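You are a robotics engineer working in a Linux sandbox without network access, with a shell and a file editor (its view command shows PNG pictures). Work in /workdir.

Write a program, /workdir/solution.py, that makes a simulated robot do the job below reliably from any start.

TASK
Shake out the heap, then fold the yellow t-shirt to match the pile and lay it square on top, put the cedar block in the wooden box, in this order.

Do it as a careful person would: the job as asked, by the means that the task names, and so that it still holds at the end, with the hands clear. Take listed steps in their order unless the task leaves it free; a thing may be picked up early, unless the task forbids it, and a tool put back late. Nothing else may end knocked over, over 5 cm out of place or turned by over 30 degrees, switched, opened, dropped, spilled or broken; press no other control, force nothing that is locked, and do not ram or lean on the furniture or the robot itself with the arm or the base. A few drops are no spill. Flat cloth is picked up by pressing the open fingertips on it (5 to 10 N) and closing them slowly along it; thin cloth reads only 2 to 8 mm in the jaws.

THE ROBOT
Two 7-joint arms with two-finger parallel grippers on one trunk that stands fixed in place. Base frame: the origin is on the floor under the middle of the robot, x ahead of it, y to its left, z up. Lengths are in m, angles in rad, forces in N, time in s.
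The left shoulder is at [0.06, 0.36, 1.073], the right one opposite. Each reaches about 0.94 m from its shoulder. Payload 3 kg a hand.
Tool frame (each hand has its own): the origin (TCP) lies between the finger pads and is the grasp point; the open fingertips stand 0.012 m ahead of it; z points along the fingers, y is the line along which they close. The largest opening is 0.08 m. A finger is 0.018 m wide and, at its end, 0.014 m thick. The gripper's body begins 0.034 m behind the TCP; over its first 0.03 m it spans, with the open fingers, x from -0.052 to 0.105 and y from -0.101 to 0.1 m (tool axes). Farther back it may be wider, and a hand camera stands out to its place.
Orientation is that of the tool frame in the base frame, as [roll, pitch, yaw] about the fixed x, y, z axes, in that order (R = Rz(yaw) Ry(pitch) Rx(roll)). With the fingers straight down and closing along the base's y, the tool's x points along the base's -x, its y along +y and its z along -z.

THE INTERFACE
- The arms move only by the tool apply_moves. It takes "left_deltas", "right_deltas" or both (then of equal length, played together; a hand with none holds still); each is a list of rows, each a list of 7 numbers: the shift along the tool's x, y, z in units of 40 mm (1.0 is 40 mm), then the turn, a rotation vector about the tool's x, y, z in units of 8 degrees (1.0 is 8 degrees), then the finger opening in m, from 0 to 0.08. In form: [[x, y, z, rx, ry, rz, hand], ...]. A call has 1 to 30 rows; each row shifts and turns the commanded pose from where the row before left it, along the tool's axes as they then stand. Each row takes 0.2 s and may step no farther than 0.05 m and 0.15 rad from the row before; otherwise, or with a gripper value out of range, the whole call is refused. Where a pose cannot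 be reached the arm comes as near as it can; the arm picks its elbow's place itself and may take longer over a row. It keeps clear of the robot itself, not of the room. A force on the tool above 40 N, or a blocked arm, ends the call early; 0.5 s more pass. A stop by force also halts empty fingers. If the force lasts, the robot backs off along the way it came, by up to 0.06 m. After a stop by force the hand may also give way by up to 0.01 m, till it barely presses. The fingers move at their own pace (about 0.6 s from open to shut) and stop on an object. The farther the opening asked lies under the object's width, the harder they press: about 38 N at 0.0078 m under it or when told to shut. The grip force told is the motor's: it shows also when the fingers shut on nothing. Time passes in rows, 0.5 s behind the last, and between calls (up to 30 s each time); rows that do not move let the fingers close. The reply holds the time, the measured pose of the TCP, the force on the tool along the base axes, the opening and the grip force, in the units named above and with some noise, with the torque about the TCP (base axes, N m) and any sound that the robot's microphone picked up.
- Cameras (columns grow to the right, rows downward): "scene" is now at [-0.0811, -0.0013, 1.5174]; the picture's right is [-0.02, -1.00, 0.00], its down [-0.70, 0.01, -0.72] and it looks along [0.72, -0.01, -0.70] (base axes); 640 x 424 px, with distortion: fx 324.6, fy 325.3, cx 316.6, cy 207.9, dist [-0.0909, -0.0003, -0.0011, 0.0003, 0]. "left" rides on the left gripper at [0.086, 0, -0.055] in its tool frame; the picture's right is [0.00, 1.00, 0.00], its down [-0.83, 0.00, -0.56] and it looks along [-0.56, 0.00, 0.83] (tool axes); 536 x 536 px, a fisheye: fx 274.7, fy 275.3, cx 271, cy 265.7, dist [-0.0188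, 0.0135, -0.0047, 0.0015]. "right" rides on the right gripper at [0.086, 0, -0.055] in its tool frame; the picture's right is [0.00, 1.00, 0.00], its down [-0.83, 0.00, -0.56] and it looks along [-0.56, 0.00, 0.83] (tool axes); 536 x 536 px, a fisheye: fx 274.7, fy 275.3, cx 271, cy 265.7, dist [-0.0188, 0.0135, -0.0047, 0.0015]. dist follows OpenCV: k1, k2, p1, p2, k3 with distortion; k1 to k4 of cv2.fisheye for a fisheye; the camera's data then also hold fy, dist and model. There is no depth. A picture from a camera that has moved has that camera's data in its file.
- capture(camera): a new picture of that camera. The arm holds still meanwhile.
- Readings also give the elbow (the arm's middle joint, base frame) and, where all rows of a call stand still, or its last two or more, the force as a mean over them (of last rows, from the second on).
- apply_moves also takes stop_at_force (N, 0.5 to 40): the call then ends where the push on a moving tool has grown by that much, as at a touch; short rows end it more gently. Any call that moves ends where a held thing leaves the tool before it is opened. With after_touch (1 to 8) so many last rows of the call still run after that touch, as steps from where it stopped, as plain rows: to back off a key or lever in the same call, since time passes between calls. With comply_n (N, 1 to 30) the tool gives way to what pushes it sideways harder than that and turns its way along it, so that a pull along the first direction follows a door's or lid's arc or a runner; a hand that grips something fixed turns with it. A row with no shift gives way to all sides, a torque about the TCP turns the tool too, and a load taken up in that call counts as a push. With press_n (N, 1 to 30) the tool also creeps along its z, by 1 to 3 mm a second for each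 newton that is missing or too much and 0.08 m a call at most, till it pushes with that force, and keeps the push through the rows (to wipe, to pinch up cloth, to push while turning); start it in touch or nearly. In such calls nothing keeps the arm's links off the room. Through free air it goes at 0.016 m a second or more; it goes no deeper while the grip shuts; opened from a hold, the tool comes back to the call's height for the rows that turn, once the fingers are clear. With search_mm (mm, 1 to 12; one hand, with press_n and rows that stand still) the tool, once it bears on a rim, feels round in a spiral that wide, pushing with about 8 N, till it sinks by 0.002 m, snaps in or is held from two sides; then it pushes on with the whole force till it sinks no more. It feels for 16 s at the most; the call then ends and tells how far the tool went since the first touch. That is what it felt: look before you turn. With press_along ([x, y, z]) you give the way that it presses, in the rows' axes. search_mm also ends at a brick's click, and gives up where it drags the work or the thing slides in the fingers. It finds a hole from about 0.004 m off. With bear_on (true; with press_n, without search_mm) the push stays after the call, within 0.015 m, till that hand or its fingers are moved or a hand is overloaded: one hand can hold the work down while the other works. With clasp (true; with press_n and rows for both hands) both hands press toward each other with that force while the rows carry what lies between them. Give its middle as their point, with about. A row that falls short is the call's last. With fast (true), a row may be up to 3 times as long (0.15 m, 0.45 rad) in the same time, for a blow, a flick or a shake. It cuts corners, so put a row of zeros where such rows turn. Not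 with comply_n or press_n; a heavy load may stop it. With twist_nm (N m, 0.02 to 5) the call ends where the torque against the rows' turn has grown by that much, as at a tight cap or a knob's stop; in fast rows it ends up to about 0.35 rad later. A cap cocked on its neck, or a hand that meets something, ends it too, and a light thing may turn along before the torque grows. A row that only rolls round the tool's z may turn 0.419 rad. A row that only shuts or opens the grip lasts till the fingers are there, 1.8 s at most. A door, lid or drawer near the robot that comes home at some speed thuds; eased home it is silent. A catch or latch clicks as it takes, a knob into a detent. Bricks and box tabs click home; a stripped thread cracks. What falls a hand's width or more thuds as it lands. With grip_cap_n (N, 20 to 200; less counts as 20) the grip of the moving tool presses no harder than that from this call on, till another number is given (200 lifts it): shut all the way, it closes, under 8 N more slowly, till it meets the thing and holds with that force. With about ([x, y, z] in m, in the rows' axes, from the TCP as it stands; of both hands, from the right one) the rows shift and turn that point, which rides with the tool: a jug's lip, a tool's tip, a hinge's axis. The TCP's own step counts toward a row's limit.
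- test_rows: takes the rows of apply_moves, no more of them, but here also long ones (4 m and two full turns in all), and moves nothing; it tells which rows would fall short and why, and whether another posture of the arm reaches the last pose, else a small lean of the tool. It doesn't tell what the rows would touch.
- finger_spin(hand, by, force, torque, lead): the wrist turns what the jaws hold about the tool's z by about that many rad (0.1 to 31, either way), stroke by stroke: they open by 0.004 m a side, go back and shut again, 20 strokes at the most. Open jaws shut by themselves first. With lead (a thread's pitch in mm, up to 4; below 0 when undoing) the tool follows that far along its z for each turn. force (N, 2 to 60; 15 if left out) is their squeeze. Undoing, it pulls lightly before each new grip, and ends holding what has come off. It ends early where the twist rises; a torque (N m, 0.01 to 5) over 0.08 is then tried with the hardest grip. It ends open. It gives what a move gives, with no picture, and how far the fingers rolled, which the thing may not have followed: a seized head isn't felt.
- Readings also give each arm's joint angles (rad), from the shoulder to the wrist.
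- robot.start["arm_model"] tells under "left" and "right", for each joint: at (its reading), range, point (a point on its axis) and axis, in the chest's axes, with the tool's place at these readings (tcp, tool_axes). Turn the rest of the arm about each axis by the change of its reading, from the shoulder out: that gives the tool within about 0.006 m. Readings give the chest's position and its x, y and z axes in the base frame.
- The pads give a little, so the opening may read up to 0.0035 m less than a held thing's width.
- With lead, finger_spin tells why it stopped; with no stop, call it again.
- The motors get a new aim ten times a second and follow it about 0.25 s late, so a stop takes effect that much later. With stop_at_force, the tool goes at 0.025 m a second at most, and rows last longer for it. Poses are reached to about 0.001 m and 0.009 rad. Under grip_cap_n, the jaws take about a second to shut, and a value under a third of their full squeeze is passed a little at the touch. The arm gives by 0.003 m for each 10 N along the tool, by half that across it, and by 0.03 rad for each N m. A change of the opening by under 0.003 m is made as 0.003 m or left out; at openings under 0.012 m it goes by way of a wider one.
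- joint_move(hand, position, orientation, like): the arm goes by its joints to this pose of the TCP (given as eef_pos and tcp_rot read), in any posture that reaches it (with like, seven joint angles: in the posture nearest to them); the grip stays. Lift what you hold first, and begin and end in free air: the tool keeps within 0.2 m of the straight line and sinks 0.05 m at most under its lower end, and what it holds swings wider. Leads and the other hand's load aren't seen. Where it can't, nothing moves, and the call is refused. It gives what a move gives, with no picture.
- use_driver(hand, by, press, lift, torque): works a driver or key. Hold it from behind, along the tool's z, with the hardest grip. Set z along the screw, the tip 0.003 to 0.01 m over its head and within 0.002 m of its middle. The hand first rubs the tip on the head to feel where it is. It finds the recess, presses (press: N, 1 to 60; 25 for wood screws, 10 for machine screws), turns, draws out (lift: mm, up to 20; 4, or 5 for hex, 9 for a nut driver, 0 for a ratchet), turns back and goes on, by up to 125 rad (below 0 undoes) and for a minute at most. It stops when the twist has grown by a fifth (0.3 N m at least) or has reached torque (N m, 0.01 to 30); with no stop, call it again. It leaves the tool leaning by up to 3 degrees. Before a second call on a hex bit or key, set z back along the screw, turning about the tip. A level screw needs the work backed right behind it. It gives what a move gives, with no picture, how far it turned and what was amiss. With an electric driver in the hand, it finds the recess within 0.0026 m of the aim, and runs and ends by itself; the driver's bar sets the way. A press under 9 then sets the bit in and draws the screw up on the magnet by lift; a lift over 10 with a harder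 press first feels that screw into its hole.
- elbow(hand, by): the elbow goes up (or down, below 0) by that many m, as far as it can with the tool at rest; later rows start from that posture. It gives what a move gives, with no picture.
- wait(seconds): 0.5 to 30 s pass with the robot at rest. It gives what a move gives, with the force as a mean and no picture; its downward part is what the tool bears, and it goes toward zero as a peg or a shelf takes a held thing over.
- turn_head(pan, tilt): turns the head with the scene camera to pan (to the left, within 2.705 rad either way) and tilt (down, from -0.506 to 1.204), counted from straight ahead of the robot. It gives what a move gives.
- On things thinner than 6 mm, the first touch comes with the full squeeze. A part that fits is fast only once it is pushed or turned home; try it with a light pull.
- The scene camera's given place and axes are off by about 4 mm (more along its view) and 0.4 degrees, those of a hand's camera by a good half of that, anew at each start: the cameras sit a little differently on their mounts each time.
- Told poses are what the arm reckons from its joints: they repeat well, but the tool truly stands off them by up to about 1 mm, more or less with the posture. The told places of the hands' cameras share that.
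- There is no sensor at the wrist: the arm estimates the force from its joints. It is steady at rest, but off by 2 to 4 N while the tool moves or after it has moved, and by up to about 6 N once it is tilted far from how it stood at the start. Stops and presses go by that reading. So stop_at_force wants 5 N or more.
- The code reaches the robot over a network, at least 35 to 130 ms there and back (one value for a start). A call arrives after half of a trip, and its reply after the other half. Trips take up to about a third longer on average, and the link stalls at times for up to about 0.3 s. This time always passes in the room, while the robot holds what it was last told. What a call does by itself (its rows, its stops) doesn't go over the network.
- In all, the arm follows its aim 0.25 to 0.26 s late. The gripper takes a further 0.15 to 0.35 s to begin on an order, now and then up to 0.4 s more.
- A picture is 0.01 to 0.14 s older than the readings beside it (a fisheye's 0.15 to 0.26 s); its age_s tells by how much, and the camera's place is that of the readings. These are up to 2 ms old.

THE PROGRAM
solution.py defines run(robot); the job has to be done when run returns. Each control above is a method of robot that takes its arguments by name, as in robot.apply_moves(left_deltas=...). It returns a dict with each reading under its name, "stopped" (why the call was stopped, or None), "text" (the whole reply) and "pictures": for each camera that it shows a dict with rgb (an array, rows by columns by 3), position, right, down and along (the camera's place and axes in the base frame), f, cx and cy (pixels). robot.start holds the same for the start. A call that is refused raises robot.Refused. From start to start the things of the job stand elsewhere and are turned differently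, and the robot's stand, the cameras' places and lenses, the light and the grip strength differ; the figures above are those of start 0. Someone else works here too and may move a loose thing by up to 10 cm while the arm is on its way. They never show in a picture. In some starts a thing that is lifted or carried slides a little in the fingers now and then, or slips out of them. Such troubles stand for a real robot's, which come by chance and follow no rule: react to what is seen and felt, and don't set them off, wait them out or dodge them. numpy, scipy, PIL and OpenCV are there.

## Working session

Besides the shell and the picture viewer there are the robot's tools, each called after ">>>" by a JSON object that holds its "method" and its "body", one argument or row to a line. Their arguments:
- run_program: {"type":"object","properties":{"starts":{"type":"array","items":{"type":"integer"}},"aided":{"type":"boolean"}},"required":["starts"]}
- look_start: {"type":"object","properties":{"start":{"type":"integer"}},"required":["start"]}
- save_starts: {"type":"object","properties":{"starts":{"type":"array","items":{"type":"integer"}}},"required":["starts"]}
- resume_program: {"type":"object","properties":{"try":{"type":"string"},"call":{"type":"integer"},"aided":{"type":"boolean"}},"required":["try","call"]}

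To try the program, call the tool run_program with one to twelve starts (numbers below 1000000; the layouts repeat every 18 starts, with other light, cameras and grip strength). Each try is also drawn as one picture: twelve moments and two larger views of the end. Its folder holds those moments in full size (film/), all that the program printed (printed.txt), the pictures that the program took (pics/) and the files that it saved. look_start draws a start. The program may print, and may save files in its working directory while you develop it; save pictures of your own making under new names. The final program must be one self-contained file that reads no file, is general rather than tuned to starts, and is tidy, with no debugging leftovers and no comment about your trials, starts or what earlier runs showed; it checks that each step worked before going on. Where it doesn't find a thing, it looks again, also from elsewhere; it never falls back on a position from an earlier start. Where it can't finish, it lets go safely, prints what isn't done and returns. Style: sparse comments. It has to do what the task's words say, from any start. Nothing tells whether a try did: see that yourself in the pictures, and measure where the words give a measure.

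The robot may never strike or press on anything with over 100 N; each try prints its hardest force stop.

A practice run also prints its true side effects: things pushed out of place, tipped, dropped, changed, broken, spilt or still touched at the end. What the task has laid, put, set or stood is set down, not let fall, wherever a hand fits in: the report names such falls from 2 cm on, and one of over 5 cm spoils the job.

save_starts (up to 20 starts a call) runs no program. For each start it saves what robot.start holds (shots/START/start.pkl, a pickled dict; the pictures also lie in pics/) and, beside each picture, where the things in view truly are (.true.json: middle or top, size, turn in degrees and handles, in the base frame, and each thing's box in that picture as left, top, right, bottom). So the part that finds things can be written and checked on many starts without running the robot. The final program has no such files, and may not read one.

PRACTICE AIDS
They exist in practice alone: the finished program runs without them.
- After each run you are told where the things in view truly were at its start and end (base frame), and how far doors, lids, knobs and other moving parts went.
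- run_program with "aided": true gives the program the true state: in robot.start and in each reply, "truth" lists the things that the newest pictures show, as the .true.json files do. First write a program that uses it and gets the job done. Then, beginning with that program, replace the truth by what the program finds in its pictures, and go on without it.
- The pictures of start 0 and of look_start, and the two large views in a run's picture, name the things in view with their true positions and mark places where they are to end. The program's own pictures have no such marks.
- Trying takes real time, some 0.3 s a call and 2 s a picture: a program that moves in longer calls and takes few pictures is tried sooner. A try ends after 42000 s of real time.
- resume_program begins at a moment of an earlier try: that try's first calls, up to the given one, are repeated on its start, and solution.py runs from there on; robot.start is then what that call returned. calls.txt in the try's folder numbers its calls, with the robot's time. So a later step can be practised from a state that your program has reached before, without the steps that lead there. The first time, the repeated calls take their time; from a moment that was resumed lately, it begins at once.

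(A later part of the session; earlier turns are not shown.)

```bash
cd /workdir; ls; ls dev | head -100; wc -l dev/base.py dev/dbg.py dev/sight.py dev/job.py; cat dev/mk.sh
```

```text
__pycache__
dev
pics
runs
shots
solution.py
start0
an.py
an2.py
an3.py
base.py
colors.py
common.py
dbg.py
e1.py
e2.py
e3.py
ex.py
exp.sh
f1.py
ik.py
job.py
job_015.py
job_019.py
job_021.py
lay.py
lib.py
mk.sh
mock.py
mock2.py
mock3.py
mock4.py
mont.py
p1.py
p2.py
p3.py
p4.py
p5.py
q0.py
q1.py
q1_good.py
q2.py
s18.py
s26.py
see.sh
setup.py
side.py
sight.py
sight_015.py
sight_021.py
sum.sh
t1.py
t2.py
t_mask.py
top.py
tops.py
  202 dev/base.py
   33 dev/dbg.py
  228 dev/sight.py
  554 dev/job.py
 1017 total
#!/bin/bash
cd /workdir; cat dev/base.py dev/dbg.py dev/sight.py dev/job.py "$@" > solution.py; python3 -m py_compile solution.py
```

```bash
cd /workdir; cat dev/base.py; cat dev/dbg.py
```

```text
from collections import namedtuple

import cv2
import numpy as np
from scipy import ndimage, optimize
from scipy.spatial.transform import Rotation

HANDS = ("left", "right")
SIDE = {"left": 1, "right": -1}
OTHER = {"left": "right", "right": "left"}
SHOULDER = {"left": np.array([0.06, 0.36, 1.073]), "right": np.array([0.06, -0.36, 1.073])}
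DOWN = np.diag([-1.0, 1.0, -1.0])
UP = np.array([0.0, 0.0, 1.0])
UPRIGHT = np.zeros(2)


def vec(*a):
    return np.array(a, float)


def unit(v):
    return np.asarray(v, float) / max(np.linalg.norm(v), 1e-9)


def heading(v):
    return float(np.degrees(np.arctan2(v[1], v[0])))


def toward(degrees):
    return vec(np.cos(np.radians(degrees)), np.sin(np.radians(degrees)))


def wrap(degrees):
    return (degrees + 180.0) % 360.0 - 180.0


def tool(yaw, lean):
    """Fingers down and turned by yaw, then tipped toward lean (x, y), by its length in degrees."""
    tip = Rotation.from_rotvec(np.radians(vec(lean[1], -lean[0], 0.0)))
    return (tip * Rotation.from_euler("z", yaw, degrees=True)).as_matrix() @ DOWN


def stretch(hand, point, lean):
    """Distance from the shoulder to the wrist."""
    z, d = tool(0.0, lean)[:, 2], point - SHOULDER[hand]
    return np.hypot(d @ z - 0.207, np.linalg.norm(d - (d @ z) * z) - 0.088)


def within_reach(hand, point, lean):
    """Tips the fingers outward as far as needed, and failing that draws the point in."""
    out = unit((point - SHOULDER[hand])[:2])
    options = [lean + out * extra for extra in np.arange(0.0, max(70.0 - lean @ out, 1.0), 0.5)]
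    for option in options:
        if stretch(hand, point, option) <= 0.70:
            return point, option
    best = min(options, key=lambda option: stretch(hand, point, option))
    return point - vec(1, 0, 0) * 1.3 * max(stretch(hand, point, best) - 0.708, 0.0), best


def wrist_room(hand, point, yaw):
    """Degrees left to the nearer stop of the last joint."""
    turn = SIDE[hand] * (yaw - heading(point - SHOULDER[hand]))
    return min(turn + 208.0, 118.0 - turn)


Pose = namedtuple("Pose", "at yaw lean jaw", defaults=(None,) * 4)


class View:
    """A picture with its camera."""

    def __init__(self, picture, wood=0.0):
        self.rgb = np.ascontiguousarray(picture["rgb"], np.uint8)
        log = np.log(cv2.GaussianBlur(self.rgb.astype(np.float32), (0, 0), 0.8) + 4.0)
        self.tint, self.wood = np.diff(log, axis=-1), wood
        self.pos = np.array(picture["position"], float)
        self.axes = np.array([picture[k] for k in ("right", "down", "along")], float)
        self.f = vec(picture["f"], picture.get("fy", picture["f"]))
        self.c = vec(picture["cx"], picture["cy"])
        self.dist = np.array(picture.get("dist", [0] * 5), float)
        self.fisheye = picture.get("model") == "fisheye"

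    def project(self, points):
        q = (np.asarray(points, float) - self.pos) @ self.axes.T
        x, y, z, d = q[..., 0], q[..., 1], q[..., 2], self.dist
        if self.fisheye:
            r = np.hypot(x, y) + 1e-12
            t = np.arctan2(r, z)
            s = t * (1 + d[0] * t**2 + d[1] * t**4 + d[2] * t**6 + d[3] * t**8) / r
            u, v, seen = x * s, y * s, t < 1.25
        else:
            x, y = x / np.maximum(z, 1e-6), y / np.maximum(z, 1e-6)
            r2 = np.minimum(x * x + y * y, 9.0)
            s = 1 + d[0] * r2 + d[1] * r2**2 + d[4] * r2**3
            u = x * s + 2 * d[2] * x * y + d[3] * (r2 + 2 * x * x)
            v = y * s + d[2] * (r2 + 2 * y * y) + 2 * d[3] * x * y
            seen = r2 < 2.6
        return np.where(seen[..., None], np.stack([u, v], -1) * self.f + self.c, -1e4)

    def sees(self, points):
        px = self.project(points)
        inside = ((px >= 1) & (px <= vec(*self.rgb.shape[1::-1]) - 2)).all(-1)
        if self.fisheye:
            u, v = np.moveaxis((px - self.c) / self.f, -1, 0)
            inside &= (np.hypot(u, v) < 1.05) & (v < 0.22)
        return inside

    def sample(self, points, image=None):
        px = self.project(points).astype(np.float32)
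        return cv2.remap(self.rgb if image is None else image, px[..., 0], px[..., 1], cv2.INTER_LINEAR)


class Arms:
    """Moves in the base frame on top of the robot's row interface."""

    def __init__(self, robot):
        self.robot = robot
        self.state = dict(robot.start)
        self.aim = {h: self.measured(h, 0.08 if self.width(h) > 0.07 else 0.0) for h in HANDS}

    def pos(self, hand):
        return np.array(self.state[hand + "_eef_pos"], float)

    def axes(self, hand):
        return Rotation.from_euler("xyz", self.state[hand + "_tcp_rot"]).as_matrix()

    def width(self, hand):
        return self.state[hand + "_gripper_width"]

    def force(self, hand):
        return np.array(self.state[hand + "_wrist_force"], float)

    def measured(self, hand, jaw):
        axes = self.axes(hand)
        lean = unit(axes[:2, 2]) * np.degrees(np.arccos(np.clip(-axes[2, 2], -1, 1)))
        middle = heading(self.pos(hand) - SHOULDER[hand]) - 45.0 * SIDE[hand]
        yaw = heading((tool(0.0, lean) @ DOWN).T @ -axes[:, 0])
        return Pose(self.pos(hand), middle + wrap(yaw - middle), lean, jaw)

    def call(self, name, **args):
        self.state = {**self.state, **getattr(self.robot, name)(**args)}
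        return self.state

    def plan(self, legs, step, turn):
        hands = [h for h in HANDS if any(h in leg for leg in legs)]
        now = {h: self.aim[h]._replace(at=self.pos(h)) for h in hands}
        path = []
        for leg in legs:
            goal = {h: Pose(*(a if b is None else b for a, b in zip(now[h], leg.get(h, Pose())))) for h in hands}
            count = max([leg.get("rows", 1)] + [np.linalg.norm(goal[h].at - now[h].at) / leg.get("step", step) for h in hands]
                        + [np.hypot(goal[h].yaw - now[h].yaw, np.linalg.norm(goal[h].lean - now[h].lean)) / turn for h in hands])
            count = int(np.ceil(count - 1e-6))
            for k in range(1, count + 1):
                path.append({h: Pose(*(a + (b - a) * k / count for a, b in zip(now[h][:3], goal[h][:3])), goal[h].jaw)
                             for h in hands})
            now = goal
        return path

    def rows(self, path, longest, widest):
        """Rows for each hand, and for each row the index of the pose that it heads for."""
        now = {h: (self.pos(h), self.axes(h)) for h in path[0]}
        rows, index = {h: [] for h in now}, []
        for i, poses in enumerate(path):
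            moves = {}
            for h, pose in poses.items():
                at, lean = within_reach(h, pose.at, pose.lean)
                moves[h] = at - now[h][0], Rotation.from_matrix(now[h][1].T @ tool(pose.yaw, lean)).as_rotvec()
            parts = int(np.ceil(max(max(np.linalg.norm(s) / longest, np.linalg.norm(t) / widest) for s, t in moves.values())))
            parts = max(parts, 1)
            for _ in range(parts):
                index.append(i)
                for h, (shift, turn) in moves.items():
                    at, axes = now[h]
                    row = (*(axes.T @ shift / parts / 0.04), *(np.degrees(turn) / parts / 8), poses[h].jaw)
                    rows[h].append([float(v) for v in row])
                    now[h] = at + shift / parts, axes @ Rotation.from_rotvec(turn / parts).as_matrix()
        return rows, index

    def go(self, *legs, step=0.045, **options):
        """Straight legs, each {hand: Pose}, where None keeps a value. Returns why the move stopped, if it did."""
        scale = 3 if options.get("fast") else 1
        path = self.plan(legs, step, 7.5 * scale)
        for _ in range(8):
            rows, index = self.rows(path, 0.0495 * scale, 0.148 * scale)
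            count = int(np.ceil(len(index) / np.ceil(len(index) / 30)))
            last = index[count - 1]
            self.call("apply_moves", **{h + "_deltas": r[:count] for h, r in rows.items()}, **options)
            if self.state["stopped"]:
                self.aim.update({h: self.measured(h, pose.jaw) for h, pose in path[last].items()})
                return self.state["stopped"]
            off = [max(np.linalg.norm(within_reach(h, p.at, p.lean)[0] - self.pos(h)) for h, p in poses.items())
                   for poses in path[:last + 1]]
            if off[last] > 0.02 and "press_n" not in options:
                last = int(np.argmin(off))
            elif count < len(index) and index[count] == last:
                last -= 1
            if last >= 0:
                self.aim.update(path[last])
            path = path[last + 1:]
            if not path:
                return None
        return "out of reach"


import time, builtins, json, os
T0 = time.time()
np.set_printoptions(precision=3, suppress=True, linewidth=200)


def print(*a, **k):
    with open("log.txt", "a") as f:
        builtins.print(*a, file=f)


def say(arms, tag=""):
    s = arms.state
    print(tag, "real=%.0f" % (time.time() - T0), "t=%.1f" % s["time_s"], *["%s p=%s w=%.4f F=%s e=%.2f" % (h[0], np.round(arms.pos(h), 3).tolist(), arms.width(h), np.round(arms.force(h), 1).tolist(), s[h + "_elbow"][2]) for h in HANDS], "stop=", s["stopped"], flush=True)


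def truth(arms, name="yellow t-shirt"):
    for t in arms.state.get("truth", {}).get("things", []) if isinstance(arms.state.get("truth"), dict) else arms.state.get("truth", []):
        if t["name"] == name and "centre" in t:
            return t


def keep(arms, c):
    import inspect
    arms.shots = getattr(arms, "shots", 0) + 1
    names = [f.function for f in inspect.stack()[2:5]]
    tag = "v_%02d_%s_%s" % (arms.shots, next(n for n in names if n not in ("overlook", "<dictcomp>", "<listcomp>")), c)
    p = arms.state["pictures"][c]
    cv2.imwrite(tag + ".png", np.asarray(p["rgb"])[:, :, ::-1])
    json.dump({**{k: (np.asarray(x).tolist() if k != "model" else x) for k, x in p.items() if k != "rgb"}, "wood": np.asarray(arms.wood.get(c, 0.0)).tolist()}, open(tag + ".json", "w"))
    t = truth(arms)
    print("  #", tag, "t=%.1f" % arms.state["time_s"], {k: t[k] for k in t if k != "name"} if t else "", flush=True)
```

```bash
cd /workdir; cat dev/sight.py
```

```text
def grid(xs, ys, cell):
    return np.stack(np.meshgrid(np.arange(*xs, cell), np.arange(*ys, cell), indexing="ij"), -1)


def raised(xy, z):
    return np.concatenate([xy, np.full(np.shape(xy)[:-1] + (1,), z)], -1)


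def around(centre, radius):
    return (centre[0] - radius, centre[0] + radius), (centre[1] - radius, centre[1] + radius)


def parts(mask):
    """The connected parts of a mask, largest first."""
    labels, _ = ndimage.label(mask)
    for k in np.argsort(-np.bincount(labels.ravel(), minlength=2)[1:]):
        yield labels == k + 1


def largest(mask):
    return next(parts(mask))


def convex(mask):
    hull = np.zeros(mask.shape, np.uint8)
    if mask.any():
        cv2.fillConvexPoly(hull, cv2.convexHull(cv2.findNonZero(mask.astype(np.uint8))), 1)
    return hull > 0


# Colours, by their tint relative to that of the table top.
def yellow(a, b):
    return (b < -0.22) & (a > -0.14)


def orange(a, b):
    return (a < -0.3) & (b < -0.1)


def shirt(a, b):
    return yellow(a, b) | orange(a, b)


def green(a, b):
    return (a > 0.085) & (b > 0.02) & (b < 0.3)


def pink(a, b):
    return (a < -0.02) & (b - a > 0.25) & (b > 0.12)


def cedar(a, b):
    """Red, but not the print on the yellow shirt."""
    return (a < -0.14) & (b < 0.08) & (b > -0.38) & ~convex(largest(ndimage.binary_opening(yellow(a, b))))


class Plan:
    """A picture seen from straight above, on a level plane."""

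    def __init__(self, view, xs, ys, z, cell=0.002):
        self.cell, self.origin, self.xy = cell, vec(xs[0], ys[0]), grid(xs, ys, cell)
        points = raised(self.xy, z)
        self.light = np.log(view.sample(points).astype(np.float32).mean(-1) + 4.0)
        self.tint = view.sample(points, view.tint) - view.wood
        self.seen = view.sees(points)

    def masks(self, colour):
        mask = ndimage.binary_opening(colour(*np.moveaxis(self.tint, -1, 0)) & self.seen)
        return map(ndimage.binary_fill_holes, parts(mask))

    def mask(self, colour):
        return next(self.masks(colour))

    def at(self, image, points):
        index = (np.asarray(points, float) - self.origin) / self.cell
        return ndimage.map_coordinates(image.astype(np.float32), np.moveaxis(index, -1, 0), order=1)

    def area(self, mask):
        return mask.sum() * self.cell**2


def table_height(views, xs, ys):
    """The level at which two pictures agree best."""
    def agreement(z, cell):
        a, b = (Plan(view, xs, ys, z, cell) for view in views)
        both = ndimage.binary_erosion(a.seen & b.seen, iterations=4)
        u, v = (np.tanh((p.light - cv2.GaussianBlur(p.light, (0, 0), 3)) / 0.02)[both] for p in (a, b))
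        return u @ v / (np.linalg.norm(u) * np.linalg.norm(v) + 1e-9)

    z = max(np.arange(0.6, 0.9, 0.003), key=lambda z: agreement(z, 0.004))
    return max(np.arange(z - 0.004, z + 0.004, 0.001), key=lambda z: agreement(z, 0.002))


def table_edge(view, z, ys):
    """The x of the near edge: the strongest step that runs all along the table."""
    plan = Plan(view, (0.4, 0.8), ys, z)
    image = np.dstack([plan.light, 2 * plan.tint])
    step = np.linalg.norm(ndimage.uniform_filter1d(image[4:] - image[:-4], 15, axis=1), axis=-1)
    return plan.xy[2 + np.argmax(np.percentile(step, 35, axis=1)), 0, 0]


def frame(angle):
    return np.array([toward(angle), toward(angle + 90)])


class Patch:
    """The rectangle round some points: its middle, the turn of its axes and its size along them."""

    def __init__(self, points, angle=None):
        def extent(angle):
            return np.percentile(points @ frame(angle).T, [1.5, 98.5], axis=0)

        if angle is None:
            angle = min(np.arange(-45.0, 45.0, 0.5), key=lambda a: np.prod(np.diff(extent(a), axis=0)))
        low, high = extent(angle)
        self.points, self.angle, self.axes = points, angle, frame(angle)
        self.middle, self.size = (low + high) / 2 @ self.axes, (high - low) / 0.97

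    def point(self, ahead, left):
        return self.middle + vec(ahead, left) @ self.axes

    def local(self, points):
        return (points - self.middle) @ self.axes.T


def find_patch(view, colour, xs, ys, z, areas, oblong=1.0):
    """The largest patch of that colour that is seen whole and has the right size and shape."""
    plan = Plan(view, xs, ys, z)
    for mask in plan.masks(colour):
        if plan.area(mask) < areas[0]:
            break
        if plan.area(mask) < areas[1] and plan.seen[ndimage.binary_dilation(mask)].all():
            patch = Patch(plan.xy[mask])
            if patch.size.max() >= oblong * patch.size.min():
                return patch
    return None


def pile_top(views, pile, table):
    """Two pictures agree on the outline half a shirt's thickness under the top."""
    def overlap(z):
        a, b = (Plan(view, *around(pile.middle, 0.2), z, 0.003).mask(green) for view in views)
        return (a & b).sum() / max((a | b).sum(), 1)

    return max(table + np.arange(0.01, 0.12, 0.002), key=overlap) + 0.011


def find_box(view, pile, z):
    """The rim shows as four thin light lines round the pile."""
    plan = Plan(view, *around(pile.middle, 0.32), z)
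    reach, along = np.arange(0.0, 0.14, 0.001), np.linspace(-0.09, 0.09, 30)

    def wall(angle, k):
        out, side = frame(angle + 90 * k)
        offsets = pile.size[k % 2] / 2 + reach - 0.004
        line = pile.middle + offsets[:, None, None] * out + along[:, None] * side
        inner, rim, outer = (plan.at(plan.light, line + d * out) for d in (-0.006, 0.0, 0.006))
        ridge = np.median(2 * rim - inner - outer - abs(inner - outer) / 2, axis=1)
        return ridge.max(), offsets[np.argmax(ridge)]

    walls = {a: np.array([wall(a, k) for k in range(4)]) for a in pile.angle + np.arange(-10.0, 10.1, 1.0)}
    angle = max(walls, key=lambda a: walls[a][:, 0].sum())
    far, left, near, right = walls[angle][:, 1]
    return Patch(pile.middle + grid((-near, far), (-right, left), 0.002).reshape(-1, 2) @ frame(angle), angle)


def find_cuff(plan, mask):
    """The squarest sleeve end on the outline: score, middle of its edge and heading into the cloth."""
    depth = ndimage.distance_transform_edt(mask) - ndimage.distance_transform_edt(~mask)
    side = np.clip(depth * plan.cell / 0.004, -1, 1) * plan.seen
    rim = plan.xy[mask & ~ndimage.binary_erosion(mask)]
    best = (-1.0, None, None)
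    for half in (0.038, 0.042, 0.046):
        def border(margin):
            front = [(-margin, w) for w in np.linspace(-half - margin, half + margin, 11)]
            return np.array(front + [(d, s * (half + margin)) for d in (0.008, 0.016, 0.024) for s in (-1, 1)])

        for angle in np.arange(-180.0, 180.0, 4.0):
            inside, outside = (plan.at(side, rim[:, None] + border(m) @ frame(angle)).mean(1) for m in (-0.005, 0.005))
            score = (inside - outside) / 2
            if len(score) and score.max() > best[0]:
                best = (score.max(), rim[np.argmax(score)], angle)
    return best


def hanging_body(views, top, floor):
    """The points below top that all the pictures show as yellow."""
    xy = grid(*around(top, 0.16), 0.005)
    points = np.stack([raised(xy, z) for z in np.arange(floor, top[2] - 0.05, 0.005)])
    body = np.ones(points.shape[:3], bool)
    for view in views:
        mask = ndimage.binary_opening(yellow(*np.moveaxis(view.tint - view.wood, -1, 0)))
        body[body] = view.sees(points[body])
        u, v = np.round(view.project(points[body])).astype(int).T
        body[body] = mask[v, u]
    return points[largest(body)]


def hanging_tip(body, way):
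    """A place to hold, on the low tip that lies farthest along way."""
    low = body[body[:, 2] < np.percentile(body[:, 2], 0.2) + 0.04]
    tip = low[np.argmax(low[:, :2] @ way * 0.5 - low[:, 2])]
    near = body[(np.linalg.norm(body[:, :2] - tip[:2], axis=1) < 0.03) & (abs(body[:, 2] - tip[2]) < 0.03)]
    return vec(*near[:, :2].mean(0), near[:, 2].min() + 0.027)


Curtain = namedtuple("Curtain", "depth width aside front")


def curtain(view, top, across=90.0):
    """How far the shirt hangs below top, its width and middle near the bottom, and the area of print that shows."""
    plane = grid((-0.3, 0.3), (-0.55, 0.02), 0.004)
    points = top + plane @ np.array([raised(toward(across), 0.0), UP])
    a, b = np.moveaxis(view.sample(points, view.tint) - view.wood, -1, 0)
    cloth = ndimage.binary_fill_holes(largest(ndimage.binary_opening(yellow(a, b) & view.sees(points))))
    low = int(np.argmax(cloth.sum(0) > 5))
    row = plane[cloth[:, min(low + 14, cloth.shape[1] - 1)], 0, 0]
    front = ndimage.binary_opening(convex(cloth) & orange(a, b))
    return Curtain(-plane[0, low, 1], 0.004 * len(row), row.sum() / max(len(row), 1), front.sum() * 0.004**2)


def loose_end(patch):
    """How far anything sticks out from the left or right side."""
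    across = patch.local(patch.points)[:, 1]
    low, high = np.percentile(across, [10, 90])
    return abs(across - (low + high) / 2).max() - (high - low) / 1.6
```

```bash
cd /workdir; sed -n 1,290p dev/job.py
```

```text
class Failed(Exception):
    pass


class Missed(Failed):
    """A pinch that caught nothing."""


class Backward(Failed):
    """The shirt came to lie the wrong way up."""


def pair(x, y, z, half, yaw=None, lean=None, jaw=None):
    """Mirrored poses for both hands."""
    return {h: Pose(vec(x, y + SIDE[h] * half, z), None if yaw is None else -SIDE[h] * yaw, lean, jaw) for h in HANDS}


class Job(Arms):
    def __init__(self, robot):
        super().__init__(robot)
        self.wood, self.view = {}, None

    # Moving and looking

    def move(self, *legs, **options):
        stopped = self.go(*legs, **options)
        if stopped:
            raise Failed(stopped)

    def travel(self, *legs):
        self.move(*legs, step=0.09, fast=True)

    def touch(self, hand, z):
        """Goes down until the tool meets something, or to z."""
        return self.go({hand: Pose(raised(self.pos(hand)[:2], z))}, step=0.02, stop_at_force=5)

    def look(self, camera):
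        view = View(self.call("capture", camera=camera)["pictures"][camera], self.wood.get(camera, 0.0))
        keep(self, camera)  #D
        return view

    def holds(self, hand):
        return self.aim[hand].jaw == 0.0 and self.width(hand) > 0.0008

    def check_holds(self, *hands):
        if not all(map(self.holds, hands)):
            raise Failed("the cloth is not in the fingers")

    def pinch(self, grips, level, press=7):
        self.travel({h: g._replace(at=raised(g.at, level + 0.09)) for h, g in grips.items()})
        self.move({h: Pose(raised(g.at, level + 0.04)) for h, g in grips.items()},
                  {**{h: Pose(raised(g.at, level + 0.019)) for h, g in grips.items()}, "step": 0.012})
        self.gather(list(grips), press)

    def gather(self, hands, press=7):
        self.move({**{h: Pose() for h in hands}, "rows": 3}, {h: Pose(jaw=0.0) for h in hands}, press_n=press)
        say(self, "pinched")  #D
        if not all(map(self.holds, hands)):
            raise Missed("the pinch caught no cloth")

    def persist(self, step):
        """Repeats a step, with its looking, while its pinch misses."""
        for _ in range(2):
            try:
                return step()
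            except Missed:
                self.release(*HANDS, jaw=0.05)
        return step()

    def release(self, *hands, jaw=0.03):
        self.move({**{h: Pose(jaw=jaw) for h in hands}, "rows": 3})

    def shake(self, *hands, swing=0.09):
        high = {h: Pose(self.pos(h)) for h in hands}
        low = {h: Pose(self.pos(h) - swing * UP) for h in hands}
        self.move(*[low, low, high, high] * 2, {**high, "rows": 3}, step=0.14, fast=True)

    def parked(self, hand):
        return Pose(vec(self.edge - 0.02, self.lane + SIDE[hand] * 0.33, self.table + 0.34), 0.0, UPRIGHT, 0.08)

    def above(self, xy, height=0.32):
        return Pose(raised(xy, self.table + height), 0.0, UPRIGHT, 0.08)

    def stand_clear(self, poses):
        """Up and away from the cloth first, then to the poses."""
        rise = {h: Pose(raised(self.pos(h)[:2], max(self.pos(h)[2], self.table + 0.14))) for h in poses}
        self.travel(rise, poses, {h: Pose() for h in poses})

    def overlook(self):
        self.stand_clear({"left": self.above(vec(self.edge + 0.11, self.lane)),
                          "right": self.above(vec(self.edge + 0.11, min(self.pile.middle[1], self.lane - 0.33)))})
        return self.look("left")

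    def outline(self, view, height=0.006):
        plan = Plan(view, (self.edge, self.edge + 0.5), (self.lane - 0.35, self.lane + 0.35), self.table + height)
        points = plan.xy[plan.mask(shirt)]
        if len(points) < 2000:
            raise Failed("the shirt does not lie between basket and box")
        return points

    # The table

    def survey(self):
        self.call("turn_head", pan=0.0, tilt=0.65)
        for ahead, aside in ((0.0, 0.0), (0.08, -0.14), (0.0, 0.16), (-0.08, -0.2)):
            self.travel(pair(0.62 + ahead, aside - 0.04, 1.12, 0.26, 0.0, UPRIGHT, 0.08), {h: Pose() for h in HANDS})
            views = {camera: self.look(camera) for camera in ("scene", "left", "right")}
            eyes = views["left"], views["right"]
            ys = (aside - 0.25, aside + 0.25)
            self.table = table_height(eyes, (0.55, 0.95), ys)
            self.edge = np.mean([table_edge(view, self.table, ys) for view in eyes])
            for camera, view in views.items():
                plan = Plan(view, (self.edge + 0.02, self.edge + 0.3), (-0.5, 0.4), self.table, 0.005)
                self.wood[camera] = view.wood = np.median(plan.tint[plan.seen], 0) + view.wood
            xs = (self.edge, self.edge + 0.55)
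            self.pile = find_patch(eyes[1], green, xs, (-0.8, 0.3), self.table + 0.04, (0.02, 0.1))
            if self.pile:
                self.rise = pile_top(eyes, self.pile, self.table) - self.table
                self.find_pile(eyes[1])
                plan = Plan(eyes[0], xs, (self.pile.middle[1], 0.9), self.table)
                basket = plan.xy[plan.mask(pink)]
                wall = max(self.box.point(ahead, self.box.size[1] / 2)[1] for ahead in (-0.1, 0.1))
                self.basket = basket[:, 1].min() - 0.02 if len(basket) > 500 else wall + 0.6
                self.lane = wall + 0.232 + 0.3 * max(self.basket - wall - 0.49, 0.0)
                print("survey", *np.round([self.table, self.edge, self.rise, wall, self.lane, self.basket], 3))  #D
                self.view = eyes[0]
                return
        raise Failed("the pile was not found")

    def find_pile(self, view):
        pile = find_patch(view, green, *around(self.pile.middle, 0.3), self.table + self.rise - 0.006, (0.02, 0.1))
        if pile:
            self.pile, self.box = pile, find_box(view, pile, self.table + 0.04)
        print("pile", pile and (pile.middle, pile.angle, pile.size))  #D
        return pile

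    # From the heap to a hold by both sleeves

    def cuff_in(self, view):
        plan = Plan(view, (self.edge, self.edge + 0.5), (self.lane - 0.6, self.lane + 0.5), self.table + 0.003)
        mask = plan.mask(shirt)
        found = find_cuff(plan, mask) if plan.area(mask) > 0.005 else None
        print("cuff", found)  #D
        return found

    def cuff_grip(self, hand, point, inward):
        """The turn from closing square to the cuff that suits the wrist and keeps the hand off the basket."""
        def cost(option):
            yaw, turn = option
            body = np.array([(x, y) for x in (-0.105, 0.052) for y in (-0.1, 0.1)]) @ frame(yaw)
            over = max(point[1] + body[:, 1].max() + 0.004 - self.basket, 0.0)
            return abs(turn + 20) + 5000 * over + 50 * max(8 - wrist_room(hand, raised(point, self.table), yaw), 0.0)

        turns = np.arange(-180.0, 180.0, 3.0)
        return min(((inward - 90 + turn + k, turn) for turn in turns for k in (-360, 0, 360)), key=cost)

    def pinch_cuff(self, hand, point, yaw):
        in_box = (abs(self.box.local(point)) < self.box.size / 2 + 0.04).all()
        level = self.table + self.rise * in_box
        self.move({hand: Pose(raised(point, level + 0.07), yaw)}, {hand: Pose(raised(point, level + 0.032)), "step": 0.02})
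        self.touch(hand, level + 0.002)
        say(self, "touched")  #D
        self.gather([hand])

    def pick_up(self, divide):
        """Pinches the shirt by a cuff, with the left hand if that lies left of divide.

        Returns the hand and the yaw at which the other sleeve will hang toward the robot."""
        view, target = self.view, None
        self.view = None
        for aside in (0.0, 0.0, -0.25, 0.0, 0.15, 0.0, 0.0):
            found = view and self.cuff_in(view)
            if not found:
                self.stand_clear({"left": self.above(vec(self.edge + 0.1, max(self.lane + aside, -0.1)), 0.42), "right": self.parked("right")})
                view, target = self.look("left"), None
                continue
            score, middle, inward = found
            point = middle + 0.026 * toward(inward)
            if target is not None and np.linalg.norm(point - target) < 0.025:
                yaw, turn = self.cuff_grip(hand, point, inward)
                self.pinch_cuff(hand, point, yaw)
                if score > 0.75 and abs(self.pos(hand)[2] - 0.017 - self.table) < 0.012:
                    self.table = self.pos(hand)[2] - 0.017
                return hand, turn - 90.0 + 30.0 * SIDE[hand]
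            hand, target = "left" if point[1] > divide else "right", point
            yaw, _ = self.cuff_grip(hand, point, inward)
            self.stand_clear({hand: Pose(raised(point, self.table + 0.15), yaw, UPRIGHT, 0.05), OTHER[hand]: self.parked(OTHER[hand])})
            view = self.look(hand)
        raise Failed("no cuff of the yellow shirt was found")

    def change_hands(self, hand):
        """Lays the held cuff on the table, where the other hand pinches it."""
        self.lay_down()
        point, other = self.pos(hand)[:2], OTHER[hand]
        self.stand_clear({hand: self.parked(hand)})
        self.travel({other: Pose(raised(point, self.table + 0.15), -90.0 * SIDE[other], UPRIGHT, 0.06)})
        self.pinch_cuff(other, point, None)
        return other, -90.0 * SIDE[other]

    def hang(self, holder, yaw, shake):
        """Holds the shirt up. Returns where the other hand can take its low tip, and whether the print shows."""
        taker, s = OTHER[holder], SIDE[holder]
        top = vec(self.edge + 0.08, self.lane + 0.02 * s, self.table + 0.6)
        yaw = max((wrap(yaw) + k for k in (-360, 0, 360)), key=lambda option: wrist_room(holder, top, option))
        yaw += s * max(-wrist_room(holder, top, yaw) + 8, 0.0) * np.sign(-45 - s * (yaw - heading(top - SHOULDER[holder])))
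        watch = Pose(top + vec(-0.07, -0.27 * s, -0.27), 75.0 * s, 60 * toward(75.0 * s), 0.08)
        if shake:
            self.travel({holder: Pose(raised(self.pos(holder)[:2], max(self.pos(holder)[2], self.table + 0.3)))},
                        {holder: Pose(top, yaw, UPRIGHT), taker: watch})
            self.shake(holder)
        else:
            self.move({holder: Pose(top, yaw)})
        self.check_holds(holder)
        self.call("wait", seconds=0.5)
        views = self.look("scene"), self.look(taker)
        body = hanging_body(views, self.pos(holder), self.table + 0.04)
        if len(body) < 100:
            raise Failed("the shirt is not seen hanging")
        front = curtain(views[0], top).front + curtain(views[1], top, 0.0).front
        print("hang yaw %.0f print %.4f" % (yaw, front))  #D
        return hanging_tip(body, toward(-150.0 * s)), front > 0.0016

    def take_tip(self, taker, tip):
        yaw = -75.0 * SIDE[taker]
        way = raised(toward(yaw), 0.0)
        tip = tip - vec(0.006, 0.0, 0.0)
        self.move({taker: Pose(tip - 0.12 * way, yaw, 60 * toward(yaw), 0.064)}, {taker: Pose(tip + 0.015 * way), "step": 0.035})
        self.move({taker: Pose(jaw=0.0)})
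        say(self, "took tip")  #D

    def drop_hold(self, hand):
        """One hand lets go, while the other goes on holding the shirt."""
        self.release(hand, jaw=0.08)
        self.travel({hand: Pose(self.pos(hand) + vec(-0.05, 0.12 * SIDE[hand], 0.0))})

    def stretch_out(self, holder, span):
        """Spreads the shirt between the hands and shakes it. Returns how it hangs, if that is by both sleeves."""
        x, z = self.edge + 0.05, self.table + 0.46
        slant = pair(x, self.lane, z, 0.35 * span, 85.0, UPRIGHT)
        self.move({h: pose._replace(at=pose.at + 0.27 * span * SIDE[holder] * SIDE[h] * UP) for h, pose in slant.items()},
                  pair(x, self.lane, z, 0.49 * span, 90.0))
        self.shake(*HANDS, swing=0.07)
        cloth = curtain(self.look("scene"), vec(x, self.lane, z))
        print("curtain %.3f %.3f %.3f %.4f" % cloth)  #D
        return cloth if all(map(self.holds, HANDS)) and 0.24 < cloth.depth < 0.38 and cloth.width > 0.283 else None

    def open_out(self, holder, yaw):
        """Takes the low tip with the free hand until that is the other sleeve. Returns half the span and the hang."""
        tries, turns = 0, iter((185.0, -45.0, *[95.0] * 6))
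        for _ in range(8):
            taker = OTHER[holder]
            tip, facing = self.hang(holder, yaw, True)
            if not facing:
                yaw += next(turns) * SIDE[holder]
                tip, _ = self.hang(holder, yaw, False)
            span = np.linalg.norm(tip - self.pos(holder))
            print("tip", tip, "span %.3f" % span)  #D
            self.take_tip(taker, tip)
            cloth = self.holds(taker) and self.stretch_out(holder, span)
            if cloth:
                return 0.49 * span, cloth
            tries += self.holds(taker)
            if self.holds(taker) and not (self.holds(holder) and tries < 4 and 0.385 < span < 0.46):
                holder, taker, yaw, tries = taker, holder, -75.0 * SIDE[taker], 0
            self.drop_hold(taker)
        raise Failed("the shirt did not hang open")

    # Folding

    def lay_hem(self, half, cloth):
        """Draws the shirt over the table's edge, so that its hem lies flat."""
        x, y, z = self.edge, self.lane - np.clip(cloth.aside + 0.005, -0.03, 0.045), self.table
        more = cloth.depth - 0.285
        self.move(pair(x - 0.08, y, z + 0.42 + more, half), pair(x - 0.08, y, z + 0.26 + more, half), pair(x + 0.08, y, z + 0.24 + more, half),
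                  pair(x + 0.235 + more, y, z + 0.14, half), pair(x + 0.265 + more, y, z + 0.09, 0.14))
        self.check_holds(*HANDS)
        self.release(*HANDS, jaw=0.05)

    def pinch_hem(self):
        points = self.outline(self.overlook(), 0.003)
        points = points[points[:, 0] < points[:, 0].min() + 0.1]
        corners = {h: points[np.argmax(points @ vec(-1, SIDE[h]))] for h in HANDS}
        hem = corners["left"] - corners["right"]
        print("hem", corners, np.linalg.norm(hem))  #D
        if not 0.275 < np.linalg.norm(hem) < 0.35:
            raise Failed("the hem does not lie straight")
        if corners["left"][1] > self.basket - 0.06:
            raise Failed("the hem lies too near the basket")
```

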